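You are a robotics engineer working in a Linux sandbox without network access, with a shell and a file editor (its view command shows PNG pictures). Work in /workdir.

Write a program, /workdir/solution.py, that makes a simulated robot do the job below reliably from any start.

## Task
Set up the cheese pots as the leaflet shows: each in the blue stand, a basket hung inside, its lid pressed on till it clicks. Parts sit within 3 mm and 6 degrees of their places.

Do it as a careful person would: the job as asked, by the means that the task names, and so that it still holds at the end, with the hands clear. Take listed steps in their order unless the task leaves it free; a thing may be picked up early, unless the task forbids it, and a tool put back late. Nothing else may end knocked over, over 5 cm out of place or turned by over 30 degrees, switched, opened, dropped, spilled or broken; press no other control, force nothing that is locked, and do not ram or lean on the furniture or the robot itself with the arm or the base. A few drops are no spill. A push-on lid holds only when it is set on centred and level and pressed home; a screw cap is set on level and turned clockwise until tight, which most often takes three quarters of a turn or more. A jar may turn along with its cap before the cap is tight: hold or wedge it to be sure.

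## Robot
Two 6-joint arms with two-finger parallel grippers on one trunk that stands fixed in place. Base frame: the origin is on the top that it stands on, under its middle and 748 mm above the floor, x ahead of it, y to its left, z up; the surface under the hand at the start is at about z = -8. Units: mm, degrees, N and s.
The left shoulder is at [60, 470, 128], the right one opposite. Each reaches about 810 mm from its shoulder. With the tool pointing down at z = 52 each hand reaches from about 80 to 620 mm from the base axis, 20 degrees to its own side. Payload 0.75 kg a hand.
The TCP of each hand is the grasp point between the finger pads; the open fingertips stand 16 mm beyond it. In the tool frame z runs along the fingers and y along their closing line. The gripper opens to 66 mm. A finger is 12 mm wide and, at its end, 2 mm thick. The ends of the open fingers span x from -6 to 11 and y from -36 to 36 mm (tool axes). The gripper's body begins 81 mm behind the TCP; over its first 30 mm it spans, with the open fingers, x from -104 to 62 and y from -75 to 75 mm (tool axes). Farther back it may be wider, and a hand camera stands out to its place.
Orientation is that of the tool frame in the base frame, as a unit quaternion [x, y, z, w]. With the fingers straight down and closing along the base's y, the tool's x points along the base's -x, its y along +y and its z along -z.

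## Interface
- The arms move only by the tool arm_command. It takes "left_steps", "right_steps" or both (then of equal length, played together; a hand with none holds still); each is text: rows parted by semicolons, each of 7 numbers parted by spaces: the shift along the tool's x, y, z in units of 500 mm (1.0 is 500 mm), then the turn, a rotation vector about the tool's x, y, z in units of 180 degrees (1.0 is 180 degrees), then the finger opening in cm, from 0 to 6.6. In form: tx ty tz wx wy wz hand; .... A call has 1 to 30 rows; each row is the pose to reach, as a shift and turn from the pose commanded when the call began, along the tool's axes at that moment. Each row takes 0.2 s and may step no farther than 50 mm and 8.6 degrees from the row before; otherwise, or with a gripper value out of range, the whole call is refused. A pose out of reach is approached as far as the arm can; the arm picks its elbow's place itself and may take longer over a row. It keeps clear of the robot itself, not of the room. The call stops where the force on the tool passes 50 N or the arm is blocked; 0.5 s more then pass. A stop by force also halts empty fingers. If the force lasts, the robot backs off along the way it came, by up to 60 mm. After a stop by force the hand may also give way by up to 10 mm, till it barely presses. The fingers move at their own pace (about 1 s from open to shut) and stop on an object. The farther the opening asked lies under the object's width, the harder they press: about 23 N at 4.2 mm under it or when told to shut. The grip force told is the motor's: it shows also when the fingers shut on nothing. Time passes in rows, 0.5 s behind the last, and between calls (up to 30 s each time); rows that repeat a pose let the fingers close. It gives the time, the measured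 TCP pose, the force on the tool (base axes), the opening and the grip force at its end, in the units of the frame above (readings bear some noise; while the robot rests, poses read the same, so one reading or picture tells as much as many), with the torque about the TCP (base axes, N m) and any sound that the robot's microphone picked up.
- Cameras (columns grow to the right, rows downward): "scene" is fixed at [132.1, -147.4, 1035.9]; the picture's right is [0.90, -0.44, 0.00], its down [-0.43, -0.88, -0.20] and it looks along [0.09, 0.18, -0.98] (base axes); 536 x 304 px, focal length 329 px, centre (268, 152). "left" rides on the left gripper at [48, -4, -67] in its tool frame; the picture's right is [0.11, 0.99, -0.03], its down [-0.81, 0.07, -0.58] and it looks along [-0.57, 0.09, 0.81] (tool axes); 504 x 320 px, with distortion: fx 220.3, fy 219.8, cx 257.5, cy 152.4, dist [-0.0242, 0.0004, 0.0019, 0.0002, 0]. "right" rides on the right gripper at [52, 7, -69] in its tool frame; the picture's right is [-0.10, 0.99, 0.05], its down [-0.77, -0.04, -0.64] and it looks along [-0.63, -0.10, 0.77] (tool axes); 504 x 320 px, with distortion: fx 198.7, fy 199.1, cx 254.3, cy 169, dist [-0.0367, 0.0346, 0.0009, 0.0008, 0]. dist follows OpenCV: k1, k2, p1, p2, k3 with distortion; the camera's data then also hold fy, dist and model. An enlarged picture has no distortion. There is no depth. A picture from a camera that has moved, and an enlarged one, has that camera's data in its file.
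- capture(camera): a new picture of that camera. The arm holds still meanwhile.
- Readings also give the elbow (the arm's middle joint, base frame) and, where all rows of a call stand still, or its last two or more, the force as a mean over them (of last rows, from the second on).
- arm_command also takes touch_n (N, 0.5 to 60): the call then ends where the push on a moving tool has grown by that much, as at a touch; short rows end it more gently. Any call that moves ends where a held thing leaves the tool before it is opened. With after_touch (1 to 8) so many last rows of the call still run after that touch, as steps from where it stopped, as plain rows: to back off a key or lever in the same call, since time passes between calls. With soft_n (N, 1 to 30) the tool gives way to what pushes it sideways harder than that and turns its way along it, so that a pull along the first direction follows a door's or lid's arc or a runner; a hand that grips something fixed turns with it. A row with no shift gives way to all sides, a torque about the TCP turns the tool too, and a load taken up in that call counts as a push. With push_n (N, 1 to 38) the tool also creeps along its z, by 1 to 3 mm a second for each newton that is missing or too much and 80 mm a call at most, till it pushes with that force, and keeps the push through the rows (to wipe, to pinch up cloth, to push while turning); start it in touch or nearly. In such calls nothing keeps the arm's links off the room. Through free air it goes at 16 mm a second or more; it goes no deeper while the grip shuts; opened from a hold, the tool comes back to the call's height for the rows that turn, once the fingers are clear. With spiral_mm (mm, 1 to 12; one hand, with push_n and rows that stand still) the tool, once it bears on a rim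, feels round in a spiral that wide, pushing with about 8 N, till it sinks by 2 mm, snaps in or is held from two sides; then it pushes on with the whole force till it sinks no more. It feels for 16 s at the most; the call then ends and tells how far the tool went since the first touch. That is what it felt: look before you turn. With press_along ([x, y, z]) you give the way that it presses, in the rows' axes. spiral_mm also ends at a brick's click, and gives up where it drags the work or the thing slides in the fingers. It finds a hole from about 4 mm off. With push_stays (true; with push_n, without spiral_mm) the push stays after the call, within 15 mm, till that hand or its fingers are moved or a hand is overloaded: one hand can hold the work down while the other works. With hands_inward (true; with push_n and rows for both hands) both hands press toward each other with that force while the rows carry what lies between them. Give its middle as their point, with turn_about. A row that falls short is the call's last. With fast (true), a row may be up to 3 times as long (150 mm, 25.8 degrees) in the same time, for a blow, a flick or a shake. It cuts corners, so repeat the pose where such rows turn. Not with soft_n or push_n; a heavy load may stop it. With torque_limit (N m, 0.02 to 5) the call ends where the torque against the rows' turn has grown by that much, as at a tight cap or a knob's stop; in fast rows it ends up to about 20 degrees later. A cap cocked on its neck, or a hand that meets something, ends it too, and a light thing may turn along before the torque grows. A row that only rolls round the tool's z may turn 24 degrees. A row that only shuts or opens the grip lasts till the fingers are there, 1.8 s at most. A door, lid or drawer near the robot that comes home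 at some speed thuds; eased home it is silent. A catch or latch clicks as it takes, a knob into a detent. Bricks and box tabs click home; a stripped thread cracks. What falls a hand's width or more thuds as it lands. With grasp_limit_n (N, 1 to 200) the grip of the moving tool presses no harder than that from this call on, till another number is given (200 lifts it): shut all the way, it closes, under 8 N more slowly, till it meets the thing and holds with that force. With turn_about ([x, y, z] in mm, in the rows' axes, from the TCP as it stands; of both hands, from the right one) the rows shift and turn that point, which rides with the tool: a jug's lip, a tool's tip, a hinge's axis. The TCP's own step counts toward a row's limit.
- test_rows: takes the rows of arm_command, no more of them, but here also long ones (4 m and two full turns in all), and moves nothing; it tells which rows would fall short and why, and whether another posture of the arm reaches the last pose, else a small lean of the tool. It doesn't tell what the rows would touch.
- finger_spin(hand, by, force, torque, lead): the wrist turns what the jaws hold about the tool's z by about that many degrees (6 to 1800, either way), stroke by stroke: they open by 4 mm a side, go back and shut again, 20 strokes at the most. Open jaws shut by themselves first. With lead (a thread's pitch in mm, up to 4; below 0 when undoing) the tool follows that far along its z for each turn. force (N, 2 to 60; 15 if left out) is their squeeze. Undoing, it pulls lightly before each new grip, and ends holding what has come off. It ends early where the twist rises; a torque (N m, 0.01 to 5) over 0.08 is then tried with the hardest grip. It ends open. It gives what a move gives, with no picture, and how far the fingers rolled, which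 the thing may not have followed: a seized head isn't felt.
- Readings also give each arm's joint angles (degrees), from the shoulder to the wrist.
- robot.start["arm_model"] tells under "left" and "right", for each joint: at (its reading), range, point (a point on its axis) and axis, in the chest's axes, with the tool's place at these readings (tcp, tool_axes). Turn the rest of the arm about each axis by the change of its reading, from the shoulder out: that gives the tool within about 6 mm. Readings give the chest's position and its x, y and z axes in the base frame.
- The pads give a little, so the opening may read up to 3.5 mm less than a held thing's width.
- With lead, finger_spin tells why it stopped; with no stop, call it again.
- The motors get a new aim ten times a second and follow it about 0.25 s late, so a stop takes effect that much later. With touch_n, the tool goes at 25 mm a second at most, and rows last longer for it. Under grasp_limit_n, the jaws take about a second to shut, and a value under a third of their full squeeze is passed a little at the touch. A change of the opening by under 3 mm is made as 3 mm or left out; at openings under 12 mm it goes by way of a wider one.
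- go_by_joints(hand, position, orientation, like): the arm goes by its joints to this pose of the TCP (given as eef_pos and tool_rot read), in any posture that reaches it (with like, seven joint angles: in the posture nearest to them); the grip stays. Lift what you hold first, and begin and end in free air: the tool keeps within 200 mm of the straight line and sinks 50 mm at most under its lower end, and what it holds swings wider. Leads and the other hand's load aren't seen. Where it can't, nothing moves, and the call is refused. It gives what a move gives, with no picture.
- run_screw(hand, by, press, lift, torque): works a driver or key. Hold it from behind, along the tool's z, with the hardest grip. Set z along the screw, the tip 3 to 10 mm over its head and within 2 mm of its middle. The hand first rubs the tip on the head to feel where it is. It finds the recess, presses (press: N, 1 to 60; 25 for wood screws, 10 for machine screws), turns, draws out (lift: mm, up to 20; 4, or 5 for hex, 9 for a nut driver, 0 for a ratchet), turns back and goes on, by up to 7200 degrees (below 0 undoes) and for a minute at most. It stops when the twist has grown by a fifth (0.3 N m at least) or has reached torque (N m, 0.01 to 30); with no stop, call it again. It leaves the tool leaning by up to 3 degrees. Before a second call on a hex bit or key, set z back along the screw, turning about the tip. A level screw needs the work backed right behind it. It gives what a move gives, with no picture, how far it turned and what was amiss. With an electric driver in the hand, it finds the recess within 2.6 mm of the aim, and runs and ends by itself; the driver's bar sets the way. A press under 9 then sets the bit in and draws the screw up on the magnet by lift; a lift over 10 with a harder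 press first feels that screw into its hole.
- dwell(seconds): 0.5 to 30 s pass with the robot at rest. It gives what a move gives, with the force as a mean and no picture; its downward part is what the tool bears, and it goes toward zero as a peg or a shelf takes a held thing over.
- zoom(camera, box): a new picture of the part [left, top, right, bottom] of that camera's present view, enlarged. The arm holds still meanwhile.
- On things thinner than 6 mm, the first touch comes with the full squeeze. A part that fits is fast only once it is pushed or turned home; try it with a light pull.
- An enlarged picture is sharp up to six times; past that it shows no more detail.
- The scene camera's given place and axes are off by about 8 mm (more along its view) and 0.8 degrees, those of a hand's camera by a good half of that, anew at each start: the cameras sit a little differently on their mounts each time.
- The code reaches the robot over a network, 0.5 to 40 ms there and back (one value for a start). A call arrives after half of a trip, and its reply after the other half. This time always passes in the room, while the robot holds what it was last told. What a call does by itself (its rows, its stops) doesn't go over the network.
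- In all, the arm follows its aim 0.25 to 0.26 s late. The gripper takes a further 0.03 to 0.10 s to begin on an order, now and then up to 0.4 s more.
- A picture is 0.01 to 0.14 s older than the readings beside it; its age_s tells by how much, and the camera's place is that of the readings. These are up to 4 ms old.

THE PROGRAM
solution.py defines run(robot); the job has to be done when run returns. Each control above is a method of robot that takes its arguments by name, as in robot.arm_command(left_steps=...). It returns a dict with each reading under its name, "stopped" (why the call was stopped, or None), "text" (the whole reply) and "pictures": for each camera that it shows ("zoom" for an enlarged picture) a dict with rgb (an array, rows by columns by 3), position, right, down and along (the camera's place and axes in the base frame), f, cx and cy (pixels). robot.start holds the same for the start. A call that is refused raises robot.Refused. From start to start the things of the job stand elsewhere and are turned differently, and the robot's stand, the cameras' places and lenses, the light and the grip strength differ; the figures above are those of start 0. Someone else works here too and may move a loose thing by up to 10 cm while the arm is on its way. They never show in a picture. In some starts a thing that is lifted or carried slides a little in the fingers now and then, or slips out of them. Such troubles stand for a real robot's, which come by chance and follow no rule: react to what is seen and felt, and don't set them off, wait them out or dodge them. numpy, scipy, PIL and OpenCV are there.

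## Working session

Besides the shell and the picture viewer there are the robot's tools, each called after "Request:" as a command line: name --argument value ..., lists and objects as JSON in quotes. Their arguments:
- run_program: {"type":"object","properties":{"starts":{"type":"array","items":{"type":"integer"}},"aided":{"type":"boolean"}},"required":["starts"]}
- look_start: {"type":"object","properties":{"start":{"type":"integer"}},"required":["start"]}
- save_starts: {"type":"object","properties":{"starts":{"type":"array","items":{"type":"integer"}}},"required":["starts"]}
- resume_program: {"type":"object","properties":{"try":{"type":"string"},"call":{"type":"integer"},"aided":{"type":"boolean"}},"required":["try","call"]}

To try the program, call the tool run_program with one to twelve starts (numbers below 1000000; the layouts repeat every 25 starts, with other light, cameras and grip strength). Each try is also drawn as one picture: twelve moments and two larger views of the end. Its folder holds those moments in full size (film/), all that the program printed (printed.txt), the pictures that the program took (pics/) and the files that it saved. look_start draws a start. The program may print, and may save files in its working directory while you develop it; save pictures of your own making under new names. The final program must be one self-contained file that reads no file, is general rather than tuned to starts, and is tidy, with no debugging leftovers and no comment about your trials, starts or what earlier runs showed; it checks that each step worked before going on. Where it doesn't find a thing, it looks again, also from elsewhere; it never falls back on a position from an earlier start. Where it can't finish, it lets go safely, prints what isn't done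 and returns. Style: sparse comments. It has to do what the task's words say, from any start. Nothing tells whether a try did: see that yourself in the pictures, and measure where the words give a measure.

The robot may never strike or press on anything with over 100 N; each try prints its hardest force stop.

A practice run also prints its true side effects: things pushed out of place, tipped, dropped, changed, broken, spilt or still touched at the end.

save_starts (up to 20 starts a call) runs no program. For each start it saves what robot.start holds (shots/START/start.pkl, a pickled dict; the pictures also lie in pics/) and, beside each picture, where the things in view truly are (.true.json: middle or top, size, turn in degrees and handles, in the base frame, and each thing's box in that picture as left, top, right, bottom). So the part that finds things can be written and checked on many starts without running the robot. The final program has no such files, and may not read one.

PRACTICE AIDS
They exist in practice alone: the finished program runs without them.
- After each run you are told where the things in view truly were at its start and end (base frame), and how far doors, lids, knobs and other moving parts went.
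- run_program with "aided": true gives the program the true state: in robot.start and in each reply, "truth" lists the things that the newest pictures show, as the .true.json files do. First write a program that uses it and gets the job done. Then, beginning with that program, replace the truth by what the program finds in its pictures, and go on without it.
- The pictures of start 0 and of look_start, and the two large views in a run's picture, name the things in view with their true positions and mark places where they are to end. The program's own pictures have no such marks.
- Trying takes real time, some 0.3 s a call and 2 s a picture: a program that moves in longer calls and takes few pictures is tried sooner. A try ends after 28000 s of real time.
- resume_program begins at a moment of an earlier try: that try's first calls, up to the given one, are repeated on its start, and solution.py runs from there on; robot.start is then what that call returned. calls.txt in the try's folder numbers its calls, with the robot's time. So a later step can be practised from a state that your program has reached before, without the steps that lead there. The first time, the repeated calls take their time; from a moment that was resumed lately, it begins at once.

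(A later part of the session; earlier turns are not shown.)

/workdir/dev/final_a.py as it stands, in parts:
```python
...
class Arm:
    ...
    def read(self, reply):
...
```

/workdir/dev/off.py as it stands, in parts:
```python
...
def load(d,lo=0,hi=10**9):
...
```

Request:
run_program --starts '[100,101,102,103,104,105,106,107,108,109,110,111]'

```text
start 100: the program ran to its end; ended at 656 s after 341 calls; force stops 0; side effects: none; picture: runs/027_start100/film.png
truly, at the start (base frame, mm): blue stoneware stand middle [300.0, 3.0, 5.0], turned -85.0 degrees; brown cheese pot middle [477.0, 78.0, 22.0], turned -50.0 degrees; white draining basket middle [480.0, 10.0, 16.0], turned -44.0 degrees; brown cheese pot middle [183.0, -162.0, 22.0], turned -21.0 degrees; white draining basket middle [330.0, 276.0, 16.0], turned 0.0 degrees; brown cheese pot middle [300.0, 172.0, 22.0], turned 24.0 degrees; white draining basket middle [167.0, 238.0, 16.0], turned -125.0 degrees; brown cheese pot middle [285.0, -334.0, 22.0], turned -157.0 degrees; white draining basket middle [255.0, -156.0, 16.0], turned 170.0 degrees; green lid middle [479.0, 205.0, 2.0], turned 131.0 degrees; green lid middle [254.0, 267.0, 2.0], turned -89.0 degrees; green lid middle [486.0, -81.0, 2.0], turned -66.0 degrees; green lid middle [468.0, -262.0, 2.0], turned -111.0 degrees; cheese pot leaflet middle [658.0, 41.0, 134.0], turned -86.0 degrees
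truly, at the end (base frame, mm): blue stoneware stand middle [300.0, 3.0, 5.0], turned -85.0 degrees; brown cheese pot middle [253.0, 43.0, 32.0], turned -73.0 degrees; brown cheese pot middle [347.0, -36.0, 32.0], turned -33.0 degrees; brown cheese pot middle [338.0, 49.0, 32.0], turned 19.0 degrees; brown cheese pot middle [260.0, -43.0, 32.0], turned -125.0 degrees; green lid middle [347.0, -36.0, 65.0], turned 103.0 degrees; green lid middle [260.0, -43.0, 65.0], turned -112.0 degrees; green lid middle [338.0, 49.0, 65.0], turned -49.0 degrees; green lid middle [253.0, 43.0, 65.0], turned -69.0 degrees; white whey tray middle [604.0, 519.0, 3.0], turned -86.0 degrees; draining rack middle [650.0, -424.0, 2.0], turned -87.0 degrees
Setback: the lid is not where it was
Done: all pots are set up.

start 101: the program ran to its end; ended at 623 s after 324 calls; force stops 0; side effects: none; picture: runs/027_start101/film.png
truly, at the start (base frame, mm): blue stoneware stand middle [293.0, -32.0, 7.0], turned -94.0 degrees; brown cheese pot middle [283.0, -247.0, 24.0], turned -170.0 degrees; white draining basket middle [136.0, 152.0, 18.0], turned 147.0 degrees; brown cheese pot middle [250.0, -361.0, 24.0], turned 157.0 degrees; white draining basket middle [397.0, 160.0, 18.0], turned -59.0 degrees; brown cheese pot middle [358.0, -338.0, 24.0], turned -93.0 degrees; white draining basket middle [231.0, 210.0, 18.0], turned 123.0 degrees; brown cheese pot middle [205.0, 340.0, 24.0], turned 65.0 degrees; white draining basket middle [477.0, 36.0, 18.0], turned 117.0 degrees; green lid middle [505.0, 146.0, 4.0], turned -7.0 degrees; green lid middle [437.0, 248.0, 4.0], turned -85.0 degrees; green lid middle [485.0, -79.0, 4.0], turned 0.0 degrees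; green lid middle [469.0, -229.0, 4.0], turned 102.0 degrees; cheese pot leaflet middle [656.0, 2.0, 116.0], turned -89.0 degrees
truly, at the end (base frame, mm): blue stoneware stand middle [293.0, -32.0, 7.0], turned -94.0 degrees; brown cheese pot middle [245.0, -72.0, 34.0], turned -153.0 degrees; brown cheese pot middle [334.0, -79.0, 34.0], turned -178.0 degrees; brown cheese pot middle [252.0, 16.0, 34.0], turned -48.0 degrees; white draining basket middle [246.0, -73.0, 50.0], turned 108.0 degrees; brown cheese pot middle [341.0, 8.0, 34.0], turned 40.0 degrees; white draining basket middle [334.0, -79.0, 50.0], turned 99.0 degrees; green lid middle [341.0, 8.0, 68.0], turned -29.0 degrees; green lid middle [252.0, 16.0, 68.0], turned -123.0 degrees; green lid middle [245.0, -72.0, 68.0], turned 23.0 degrees; green lid middle [334.0, -79.0, 68.0], turned 127.0 degrees; draining rack middle [592.0, -493.0, 4.0], turned -76.0 degrees; white whey tray middle [644.0, 462.0, 4.0], turned -91.0 degrees
Setback: the pot is not where it was
Done: all pots are set up.

start 102: the program ran to its end; ended at 689 s after 359 calls; force stops 0; side effects: none; picture: runs/027_start102/film.png
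truly, at the start (base frame, mm): blue stoneware stand middle [230.0, -80.0, 11.0], turned 0.0 degrees; brown cheese pot middle [421.0, -124.0, 28.0], turned -87.0 degrees; white draining basket middle [147.0, -345.0, 22.0], turned -157.0 degrees; brown cheese pot middle [93.0, 104.0, 28.0], turned -120.0 degrees; white draining basket middle [324.0, 205.0, 22.0], turned -54.0 degrees; brown cheese pot middle [386.0, -410.0, 28.0], turned -108.0 degrees; white draining basket middle [351.0, 139.0, 22.0], turned -148.0 degrees; brown cheese pot middle [277.0, -457.0, 28.0], turned -144.0 degrees; white draining basket middle [320.0, -302.0, 22.0], turned -125.0 degrees; green lid middle [410.0, 239.0, 7.0], turned 151.0 degrees; green lid middle [415.0, 11.0, 7.0], turned 152.0 degrees; green lid middle [426.0, -267.0, 7.0], turned -78.0 degrees; green lid middle [533.0, -373.0, 7.0], turned 59.0 degrees; cheese pot leaflet middle [623.0, -92.0, 124.0], turned -96.0 degrees; white whey tray middle [628.0, 369.0, 8.0], turned -93.0 degrees
truly, at the end (base frame, mm): blue stoneware stand middle [230.0, -80.0, 11.0], turned 0.0 degrees; brown cheese pot middle [276.0, -126.0, 39.0], turned -74.0 degrees; brown cheese pot middle [275.0, -35.0, 39.0], turned -103.0 degrees; brown cheese pot middle [184.0, -127.0, 39.0], turned -46.0 degrees; brown cheese pot middle [185.0, -34.0, 39.0], turned -74.0 degrees; green lid middle [185.0, -34.0, 74.0], turned 109.0 degrees; green lid middle [275.0, -35.0, 74.0], turned 137.0 degrees; green lid middle [184.0, -127.0, 74.0], turned -38.0 degrees; green lid middle [276.0, -126.0, 74.0], turned 105.0 degrees; draining rack middle [554.0, -580.0, 7.0], turned -80.0 degrees; white whey tray middle [628.0, 369.0, 8.0], turned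 -93.0 degrees
Setback: the pot is not where it was
Done: all pots are set up.

start 103: the program ran to its end; ended at 643 s after 344 calls; force stops 0; side effects: none; picture: runs/027_start103/film.png
truly, at the start (base frame, mm): blue stoneware stand middle [250.0, -34.0, 7.0], turned -94.0 degrees; brown cheese pot middle [211.0, 173.0, 24.0], turned -23.0 degrees; white draining basket middle [275.0, -196.0, 18.0], turned -82.0 degrees; brown cheese pot middle [303.0, -339.0, 24.0], turned -131.0 degrees; white draining basket middle [428.0, -30.0, 18.0], turned 40.0 degrees; brown cheese pot middle [99.0, -314.0, 24.0], turned -126.0 degrees; white draining basket middle [96.0, 270.0, 18.0], turned 151.0 degrees; brown cheese pot middle [56.0, -99.0, 24.0], turned -97.0 degrees; white draining basket middle [186.0, 319.0, 18.0], turned 176.0 degrees; green lid middle [426.0, 178.0, 3.0], turned -106.0 degrees; green lid middle [313.0, 288.0, 3.0], turned -134.0 degrees; green lid middle [399.0, -104.0, 3.0], turned -87.0 degrees; green lid middle [384.0, -218.0, 3.0], turned -71.0 degrees; cheese pot leaflet middle [589.0, 4.0, 128.0], turned -88.0 degrees
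truly, at the end (base frame, mm): blue stoneware stand middle [250.0, -34.0, 7.0], turned -94.0 degrees; brown cheese pot middle [298.0, 8.0, 35.0], turned -24.0 degrees; brown cheese pot middle [292.0, -84.0, 35.0], turned -101.0 degrees; brown cheese pot middle [208.0, 16.0, 35.0], turned -128.0 degrees; brown cheese pot middle [201.0, -76.0, 35.0], turned -96.0 degrees; green lid middle [298.0, 8.0, 70.0], turned -128.0 degrees; green lid middle [208.0, 16.0, 70.0], turned -171.0 degrees; green lid middle [292.0, -84.0, 70.0], turned -74.0 degrees; green lid middle [201.0, -76.0, 70.0], turned -39.0 degrees; white whey tray middle [524.0, 463.0, 3.0], turned -82.0 degrees; draining rack middle [588.0, -457.0, 2.0], turned -90.0 degrees
Done: all pots are set up.

start 104: the program ran to its end; ended at 657 s after 352 calls; force stops 0; side effects: none; picture: runs/027_start104/film.png
truly, at the start (base frame, mm): blue stoneware stand middle [252.0, -143.0, 11.0], turned -97.0 degrees; brown cheese pot middle [163.0, 63.0, 28.0], turned 0.0 degrees; white draining basket middle [285.0, -383.0, 22.0], turned 61.0 degrees; brown cheese pot middle [457.0, -196.0, 28.0], turned 139.0 degrees; white draining basket middle [213.0, 168.0, 22.0], turned 109.0 degrees; brown cheese pot middle [277.0, 32.0, 28.0], turned -168.0 degrees; white draining basket middle [411.0, 243.0, 22.0], turned 21.0 degrees; brown cheese pot middle [200.0, -438.0, 28.0], turned -51.0 degrees; white draining basket middle [429.0, -422.0, 22.0], turned -162.0 degrees; green lid middle [445.0, -90.0, 7.0], turned 45.0 degrees; green lid middle [305.0, 130.0, 7.0], turned 67.0 degrees; green lid middle [126.0, -290.0, 7.0], turned 14.0 degrees; green lid middle [438.0, -328.0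, 7.0], turned -99.0 degrees; draining rack middle [557.0, -633.0, 6.0], turned -91.0 degrees; cheese pot leaflet middle [624.0, -136.0, 137.0], turned -91.0 degrees; white whey tray middle [593.0, 329.0, 6.0], turned -82.0 degrees
truly, at the end (base frame, mm): blue stoneware stand middle [252.0, -141.0, 11.0], turned -97.0 degrees; brown cheese pot middle [291.0, -193.0, 39.0], turned -31.0 degrees; white draining basket middle [201.0, -182.0, 55.0], turned 104.0 degrees; brown cheese pot middle [303.0, -102.0, 39.0], turned 165.0 degrees; white draining basket middle [303.0, -103.0, 55.0], turned 105.0 degrees; brown cheese pot middle [201.0, -182.0, 39.0], turned -169.0 degrees; brown cheese pot middle [211.0, -90.0, 39.0], turned 4.0 degrees; white draining basket middle [291.0, -192.0, 55.0], turned -122.0 degrees; green lid middle [201.0, -182.0, 74.0], turned 66.0 degrees; green lid middle [211.0, -90.0, 74.0], turned 45.0 degrees; green lid middle [303.0, -102.0, 74.0], turned 1.0 degrees; green lid middle [291.0, -193.0, 74.0], turned -71.0 degrees; draining rack middle [557.0, -633.0, 6.0], turned -91.0 degrees; white whey tray middle [593.0, 329.0, 6.0], turned -82.0 degrees
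Done: all pots are set up.

start 105: the program ran to its end; ended at 631 s after 326 calls; force stops 0; side effects: none; picture: runs/027_start105/film.png
truly, at the start (base frame, mm): blue stoneware stand middle [253.0, -88.0, 10.0], turned -94.0 degrees; brown cheese pot middle [178.0, 91.0, 28.0], turned -17.0 degrees; white draining basket middle [147.0, 175.0, 22.0], turned 180.0 degrees; brown cheese pot middle [325.0, -489.0, 28.0], turned -74.0 degrees; white draining basket middle [395.0, -330.0, 22.0], turned 134.0 degrees; brown cheese pot middle [252.0, -322.0, 28.0], turned 29.0 degrees; white draining basket middle [474.0, -258.0, 22.0], turned 158.0 degrees; brown cheese pot middle [372.0, 306.0, 28.0], turned -41.0 degrees; white draining basket middle [290.0, 78.0, 22.0], turned 26.0 degrees; green lid middle [267.0, 206.0, 7.0], turned 24.0 degrees; green lid middle [454.0, 156.0, 7.0], turned -121.0 degrees; green lid middle [421.0, 58.0, 7.0], turned -176.0 degrees; green lid middle [448.0, -101.0, 7.0], turned 39.0 degrees; cheese pot leaflet middle [636.0, -14.0, 119.0], turned -83.0 degrees
truly, at the end (base frame, mm): blue stoneware stand middle [255.0, -86.0, 10.0], turned -95.0 degrees; brown cheese pot middle [205.0, -129.0, 39.0], turned -28.0 degrees; brown cheese pot middle [298.0, -136.0, 39.0], turned -16.0 degrees; brown cheese pot middle [305.0, -44.0, 39.0], turned 52.0 degrees; brown cheese pot middle [212.0, -35.0, 39.0], turned -86.0 degrees; green lid middle [205.0, -129.0, 75.0], turned 0.0 degrees; green lid middle [305.0, -44.0, 75.0], turned -147.0 degrees; green lid middle [212.0, -35.0, 75.0], turned 159.0 degrees; green lid middle [298.0, -136.0, 75.0], turned 50.0 degrees; white whey tray middle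 [563.0, 431.0, 6.0], turned -83.0 degrees; draining rack middle [637.0, -513.0, 5.0], turned -90.0 degrees
Done: all pots are set up.

start 106: the program ran to its end; ended at 648 s after 349 calls; force stops 0; side effects: none; picture: runs/027_start106/film.png
truly, at the start (base frame, mm): blue stoneware stand middle [298.0, -46.0, 8.0], turned -89.0 degrees; brown cheese pot middle [461.0, 5.0, 26.0], turned -150.0 degrees; white draining basket middle [346.0, -308.0, 20.0], turned 22.0 degrees; brown cheese pot middle [215.0, -241.0, 26.0], turned -64.0 degrees; white draining basket middle [106.0, -203.0, 20.0], turned 60.0 degrees; brown cheese pot middle [303.0, 154.0, 26.0], turned -114.0 degrees; white draining basket middle [166.0, 251.0, 20.0], turned 95.0 degrees; brown cheese pot middle [265.0, 394.0, 26.0], turned -120.0 degrees; white draining basket middle [441.0, -272.0, 20.0], turned 86.0 degrees; green lid middle [407.0, 197.0, 5.0], turned -51.0 degrees; green lid middle [464.0, 321.0, 5.0], turned -149.0 degrees; green lid middle [533.0, -309.0, 5.0], turned 156.0 degrees; green lid middle [466.0, -166.0, 5.0], turned -73.0 degrees; cheese pot leaflet middle [647.0, -37.0, 135.0], turned -94.0 degrees; draining rack middle [597.0, -514.0, 4.0], turned -94.0 degrees
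truly, at the end (base frame, mm): blue stoneware stand middle [298.0, -46.0, 8.0], turned -89.0 degrees; brown cheese pot middle [250.0, -94.0, 37.0], turned -169.0 degrees; brown cheese pot middle [346.0, -92.0, 37.0], turned -66.0 degrees; brown cheese pot middle [344.0, 3.0, 37.0], turned -119.0 degrees; brown cheese pot middle [250.0, 1.0, 37.0], turned -166.0 degrees; green lid middle [344.0, 3.0, 74.0], turned -70.0 degrees; green lid middle [250.0, 1.0, 74.0], turned 165.0 degrees; green lid middle [346.0, -92.0, 74.0], turned -170.0 degrees; green lid middle [250.0, -94.0, 74.0], turned -46.0 degrees; draining rack middle [597.0, -514.0, 4.0], turned -94.0 degrees; white whey tray middle [660.0, 420.0, 4.0], turned -95.0 degrees
Done: all pots are set up.

start 107: the program ran to its end; ended at 657 s after 348 calls; force stops 0; side effects: none; picture: runs/027_start107/film.png
truly, at the start (base frame, mm): blue stoneware stand middle [272.0, 66.0, 6.0], turned 92.0 degrees; brown cheese pot middle [243.0, 260.0, 22.0], turned 58.0 degrees; white draining basket middle [470.0, 170.0, 17.0], turned 41.0 degrees; brown cheese pot middle [301.0, -349.0, 22.0], turned 27.0 degrees; white draining basket middle [426.0, 70.0, 17.0], turned -79.0 degrees; brown cheese pot middle [290.0, -149.0, 22.0], turned -95.0 degrees; white draining basket middle [311.0, 237.0, 17.0], turned -55.0 degrees; brown cheese pot middle [430.0, -266.0, 22.0], turned -162.0 degrees; white draining basket middle [406.0, -72.0, 17.0], turned -68.0 degrees; green lid middle [373.0, 330.0, 3.0], turned 48.0 degrees; green lid middle [536.0, 303.0, 3.0], turned 95.0 degrees; green lid middle [421.0, -162.0, 3.0], turned 73.0 degrees; green lid middle [320.0, -235.0,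 3.0], turned -58.0 degrees; cheese pot leaflet middle [647.0, -4.0, 115.0], turned -77.0 degrees
truly, at the end (base frame, mm): blue stoneware stand middle [274.0, 64.0, 6.0], turned 92.0 degrees; brown cheese pot middle [315.0, 108.0, 32.0], turned 55.0 degrees; brown cheese pot middle [230.0, 106.0, 32.0], turned 76.0 degrees; brown cheese pot middle [233.0, 20.0, 32.0], turned -84.0 degrees; brown cheese pot middle [319.0, 22.0, 32.0], turned -130.0 degrees; green lid middle [315.0, 108.0, 65.0], turned 19.0 degrees; green lid middle [230.0, 106.0, 65.0], turned 51.0 degrees; green lid middle [319.0, 22.0, 65.0], turned 95.0 degrees; green lid middle [233.0, 20.0, 65.0], turned -29.0 degrees; white whey tray middle [580.0, 527.0, 4.0], turned -84.0 degrees
Setback: the pot is not where it was
Done: all pots are set up.

start 108: the program ran to its end; ended at 606 s after 328 calls; force stops 0; side effects: none; picture: runs/027_start108/film.png
truly, at the start (base frame, mm): blue stoneware stand middle [223.0, 33.0, 11.0], turned -94.0 degrees; brown cheese pot middle [376.0, 40.0, 28.0], turned 70.0 degrees; white draining basket middle [154.0, 194.0, 22.0], turned -38.0 degrees; brown cheese pot middle [290.0, -248.0, 28.0], turned 20.0 degrees; white draining basket middle [59.0, -291.0, 22.0], turned 1.0 degrees; brown cheese pot middle [141.0, -179.0, 28.0], turned -115.0 degrees; white draining basket middle [393.0, -96.0, 22.0], turned 101.0 degrees; brown cheese pot middle [109.0, 283.0, 28.0], turned -47.0 degrees; white draining basket middle [205.0, 410.0, 22.0], turned -106.0 degrees; green lid middle [329.0, 169.0, 8.0], turned 83.0 degrees; green lid middle [297.0, 285.0, 8.0], turned 163.0 degrees; green lid middle [283.0, -122.0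, 8.0], turned -85.0 degrees; green lid middle [202.0, -380.0, 8.0], turned 25.0 degrees; draining rack middle [487.0, -468.0, 8.0], turned -84.0 degrees; cheese pot leaflet middle [534.0, 22.0, 133.0], turned -90.0 degrees
truly, at the end (base frame, mm): blue stoneware stand middle [223.0, 33.0, 11.0], turned -94.0 degrees; brown cheese pot middle [270.0, 75.0, 39.0], turned 64.0 degrees; brown cheese pot middle [265.0, -15.0, 39.0], turned 47.0 degrees; brown cheese pot middle [176.0, -9.0, 39.0], turned -118.0 degrees; brown cheese pot middle [182.0, 80.0, 39.0], turned -44.0 degrees; green lid middle [182.0, 80.0, 73.0], turned 57.0 degrees; green lid middle [270.0, 75.0, 73.0], turned 137.0 degrees; green lid middle [176.0, -9.0, 73.0], turned -68.0 degrees; green lid middle [265.0, -15.0, 73.0], turned 54.0 degrees; white whey tray middle [460.0, 471.0, 7.0], turned -78.0 degrees; draining rack middle [487.0, -468.0, 8.0], turned -84.0 degrees
Done: all pots are set up.

start 109: the program ran to its end; ended at 674 s after 338 calls; force stops 0; side effects: none; picture: runs/027_start109/film.png
truly, at the start (base frame, mm): 
truly, at the end (base frame, mm): 
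Done: all pots are set up.

start 110: the program ran to its end; ended at 838 s after 411 calls; force stops 0; side effects: none; picture: runs/027_start110/film.png
truly, at the start (base frame, mm): blue stoneware stand middle [288.0, -155.0, 13.0], turned -92.0 degrees; brown cheese pot middle [349.0, 37.0, 31.0], turned -34.0 degrees; white draining basket middle [418.0, -336.0, 24.0], turned -130.0 degrees; brown cheese pot middle [209.0, -436.0, 31.0], turned -147.0 degrees; white draining basket middle [354.0, 173.0, 24.0], turned 167.0 degrees; brown cheese pot middle [257.0, 76.0, 31.0], turned -113.0 degrees; white draining basket middle [455.0, -212.0, 24.0], turned 151.0 degrees; brown cheese pot middle [463.0, -79.0, 31.0], turned 148.0 degrees; white draining basket middle [497.0, -364.0, 24.0], turned -85.0 degrees; green lid middle [441.0, 79.0, 10.0], turned -89.0 degrees; green lid middle [517.0, 144.0, 10.0], turned -97.0 degrees; green lid middle [360.0, -451.0, 10.0], turned -171.0 degrees; green lid middle [344.0, -346.0, 10.0], turned 66.0 degrees; cheese pot leaflet middle [634.0, -117.0, 134.0], turned -91.0 degrees; draining rack middle [606.0, -597.0, 9.0], turned -91.0 degrees
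truly, at the end (base frame, mm): blue stoneware stand middle [288.0, -155.0, 13.0], turned -92.0 degrees; brown cheese pot middle [335.0, -110.0, 41.0], turned -39.0 degrees; brown cheese pot middle [243.0, -107.0, 41.0], turned -101.0 degrees; brown cheese pot middle [241.0, -200.0, 41.0], turned -126.0 degrees; brown cheese pot middle [333.0, -203.0, 41.0], turned 148.0 degrees; green lid middle [335.0, -110.0, 77.0], turned -108.0 degrees; green lid middle [243.0, -107.0, 77.0], turned -134.0 degrees; green lid middle [241.0, -200.0, 77.0], turned -119.0 degrees; green lid middle [333.0, -203.0, 77.0], turned 86.0 degrees; white whey tray middle [590.0, 354.0, 8.0], turned -88.0 degrees; draining rack middle [606.0, -597.0, 9.0], turned -91.0 degrees
Done: all pots are set up.

start 111: the program ran to its end; ended at 630 s after 340 calls; force stops 0; side effects: none; picture: runs/027_start111/film.png
truly, at the start (base frame, mm): blue stoneware stand middle [275.0, -74.0, 4.0], turned -92.0 degrees; brown cheese pot middle [333.0, -314.0, 20.0], turned 119.0 degrees; white draining basket middle [234.0, -226.0, 15.0], turned -88.0 degrees; brown cheese pot middle [47.0, 131.0, 20.0], turned 15.0 degrees; white draining basket middle [167.0, 204.0, 15.0], turned 97.0 degrees; brown cheese pot middle [432.0, 172.0, 20.0], turned 2.0 degrees; white draining basket middle [252.0, 146.0, 15.0], turned 16.0 degrees; white draining basket middle [351.0, -224.0, 15.0], turned 50.0 degrees; green lid middle [423.0, -5.0, 1.0], turned -147.0 degrees; green lid middle [362.0, 323.0, 1.0], turned 29.0 degrees; green lid middle [118.0, -249.0, 1.0], turned -27.0 degrees; green lid middle [412.0, -119.0, 1.0], turned 97.0 degrees; cheese pot leaflet middle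 [603.0, -67.0, 127.0], turned -90.0 degrees; white whey tray middle [583.0, 413.0, 2.0], turned -90.0 degrees
truly, at the end (base frame, mm): blue stoneware stand middle [277.0, -69.0, 4.0], turned -92.0 degrees; brown cheese pot middle [316.0, -112.0, 30.0], turned 142.0 degrees; brown cheese pot middle [320.0, -30.0, 30.0], turned 43.0 degrees; brown cheese pot middle [237.0, -26.0, 30.0], turned -5.0 degrees; brown cheese pot middle [234.0, -109.0, 30.0], turned -64.0 degrees; green lid middle [234.0, -109.0, 61.0], turned 172.0 degrees; green lid middle [237.0, -26.0, 61.0], turned -13.0 degrees; green lid middle [320.0, -30.0, 61.0], turned -43.0 degrees; green lid middle [316.0, -112.0, 61.0], turned 105.0 degrees; draining rack middle [561.0, -533.0, 2.0], turned -83.0 degrees; white whey tray middle [583.0, 413.0, 2.0], turned -90.0 degrees
Done: all pots are set up.
```

```bash
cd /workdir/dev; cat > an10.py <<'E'
import pickle,glob,sys,numpy as np,re,collections
tot=collections.Counter()
for d in sorted(sum([glob.glob('../runs/'+p) for p in sys.argv[1:]],[])):
    st,rec,snap=pickle.load(open(d+'/rec.pkl','rb')); S=None; L=[(int(m[1]),m[2]) for m in re.finditer(r'^\[(\d+)\] +(.*)',open(d+'/dbg.txt').read(),re.M)]
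    for i,(n,k,r) in enumerate(rec):
        for t in r.get('truth') or [] if n=='capture' else []:
            if 'stand' in t['name']:
                p=np.array(t['centre'][:2])
                if S is not None and (p!=S[1]).any():
                    ev=[s for c,s in L if S[0]<c<=i+1 and s.split()[0] in('in','entry','press','grip','BLOCKED','DROP')]; mv=[s for c,s in L if c<i+1 and s[:4]=='MOVE'][-1].split()
                    tot[mv[1],ev[-1].split()[0] if ev else '']+=np.hypot(*(p-S[1]))
                    if np.hypot(*(p-S[1]))>1.2: print(d[8:],S[0],i+1,p-S[1],mv[1],mv[-3:],re.sub(' +',' ',' '.join(ev[-2:]))[:130])
                S=i+1,p
print({k:round(v) for k,v in tot.items()})
E
python3 an10.py '02[013456]_*'
```

```text
021_start19 319 328 [-2.  3.] lid ['left', '15.00', '0.00'] press 20 [-5.31 -0.06 0.96] [ 9.24 1.06 21.2 ] press 27 [-6.73 0.18 -0.13] [ 8.59 0.42 30.3 ]
021_start20 300 307 [0. 2.] lid ['left', '15.00', '20.00'] press 12 [-1.62 1.17 0.25] [ 3.93 -1.17 16.7 ]
021_start22 94 100 [1. 1.] pot ['right', '0.00', '0.00'] entry [ -0.1 -0.64 -11.56] [ 0.7 0.3 -0.2] in [ 1.08 -0.43 0.47] [-2.2 -0.4 8. ]
021_start24 195 201 [1. 1.] basket ['right', '0.00', '0.00'] entry [ -0.44 -0.37 -11.71] [-0.9 0.7 1.4] in [ 2.2 -1.3 1.27] [1.9 1. 8.7]
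021_start24 319 327 [0. 3.] lid ['left', '8.00', '0.00'] press 12 [-1.69 1.04 0.12] [ 5.65 -1.18 15.8 ] press 20 [-3.75 1.77 -1.32] [ 4.91 -1.59 23.9 ]
021_start24 339 347 [ 1. -1.] lid ['left', '0.00', '0.00'] in [1.55 0.13 1.48] [ 1.3 -1.9 8.3] press 9 [ 0.73 -0.1 0.42] [ 3.48 -1.07 13.3 ]
023_start11 117 123 [ 1. -1.] pot ['left', '8.00', '0.00'] entry [ 0.76 0.37 -8.41] [ 1.2 -1. 0.2] in [0.83 0.12 1.54] [0.7 0.5 0.7]
023_start20 97 103 [ 1. -2.] pot ['left', '21.00', '0.00'] entry [ -0.49 0.39 -12.77] [ 0.2 1.8 -0.5] in [2.26 0.49 1.81] [ 0.7 -1.6 7.6]
023_start6 53 59 [1. 1.] pot ['right', '0.00', '0.00'] entry [ 0.39 -0.32 -10.1 ] [0.1 0.8 1.2] in [ 2.14 -0.05 5.13] [-0.2 -0.1 13.4]
023_start9 101 165 [ 1. -2.] basket ['right', '15.00', '0.00'] entry [ -0.56 0.03 -12. ] [ 3.1 -9.6 0.5] in [-0.83 -0.23 4.2 ] [0.3 1.1 1.5]
023_start9 199 205 [1. 1.] basket ['right', '15.00', '0.00'] entry [ 0.81 0.66 -12.16] [-0.2 1.6 2.2] in [ 3.43 -0.86 3.39] [-2.7 -2.3 14.8]
024_start31 53 59 [1. 1.] pot ['right', '0.00', '0.00'] entry [ 0.83 -0.28 -11.07] [0.6 0.4 1.1] in [ 1.36 -0.37 1.31] [-1.7 -1.3 6.9]
024_start31 133 139 [1. 1.] pot ['right', '0.00', '0.00'] entry [ 0.04 0.85 -12.78] [-0.1 0.3 0.6] in [1.78 0.56 1.71] [-0.4 0.9 10.9]
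024_start31 622 632 [-1.  1.] lid ['left', '0.00', '0.00'] press 21 [-2.27 -1.09 0.36] [ 3.87 1.11 23.5 ] press 28 [-2.82 -0.72 -0.79] [-3.98 0.92 26.3 ]
026_start35 78 84 [1. 1.] pot ['right', '8.00', '0.00'] entry [ 0.31 -1.12 -11.06] [-0.5 0.5 0. ] in [ 0.99 -0.75 0.86] [-2.9 -2.6 9.6]
{('pot', 'in'): 25, ('basket', 'in'): 12, ('lid', 'press'): 18, ('pot', 'BLOCKED'): 1, ('lid', 'in'): 1}
```

View /workdir/runs/027_start109/film.png

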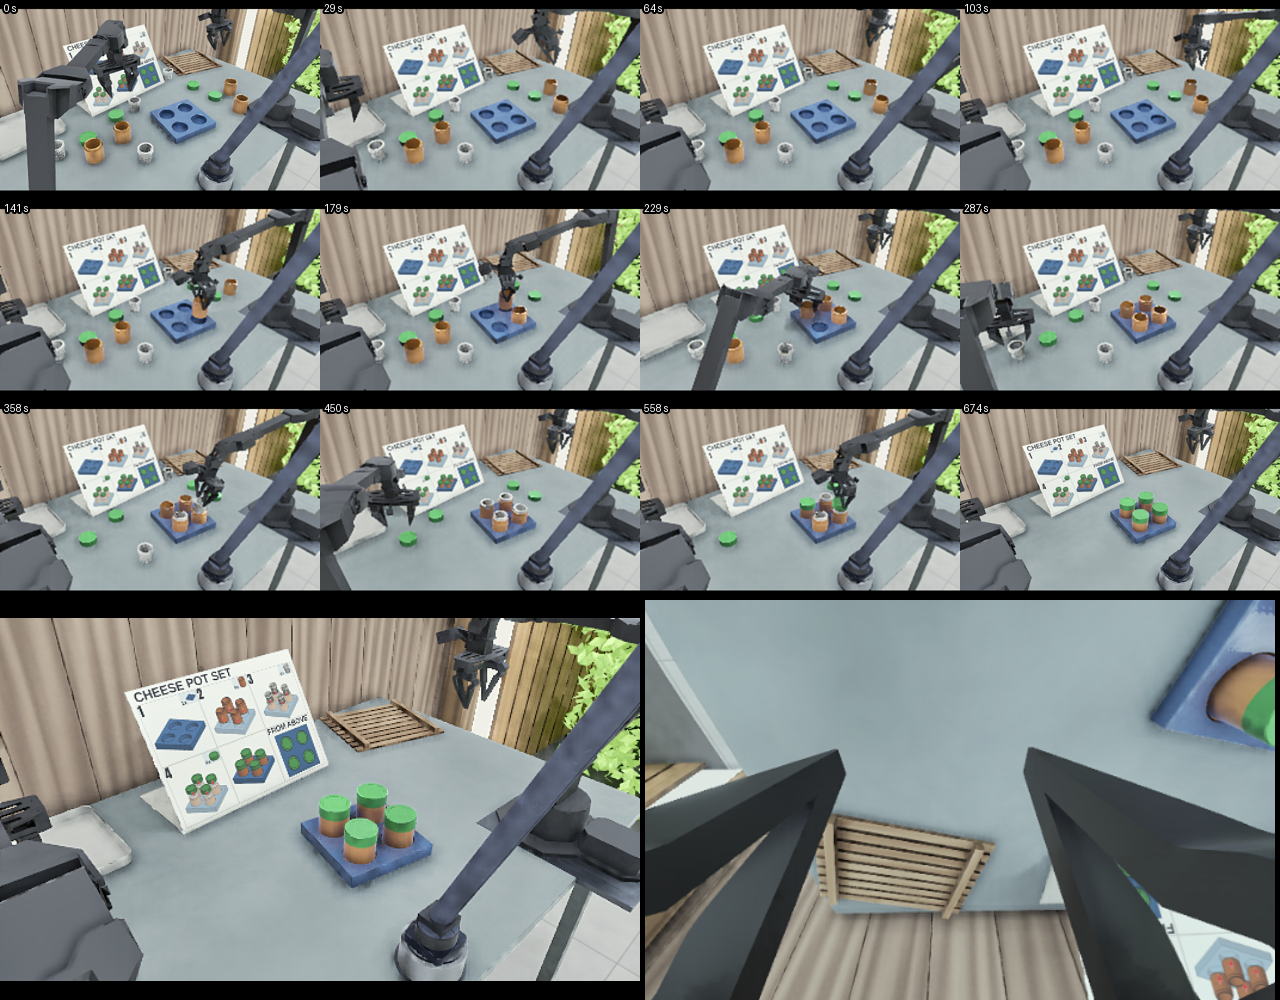

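```bash
cd /workdir && cmp solution.py dev/final_a.py && echo same && wc -l solution.py && grep -n "#" solution.py | head -60 && grep -nE "open\(|truth|dbg|snap\(|imwrite|pickle" solution.py
```

```text
same
1486 solution.py
104:        # The TCP reading is finer than the joint readings.
253:# Shapes at nominal size. Round parts are convex pieces, each as (radius, height) from the foot up.
260:# The unevenness of brightness that tells a part's open end from its closed one.
376:    # One finger in the tool frame, measured from its pad: three sharp edges and all that it covers.
500:        if kind == "lid":  # The leaflet shows lids too, on blue.
547:        # In the last view: how many outline samples were in sight, their share, and how many met an edge.
923:    # Balls (x, y, z, radius) round one finger, measured from its pad, and round the gripper's body.
927:    # Angles between the fingers and a part's axis, and what they cost in accuracy.
931:    # Tilts in degrees at which a part may be set down, and their costs.
1008:                # A part that is askew in its place stays with that place: it may be fast to the others there.
```

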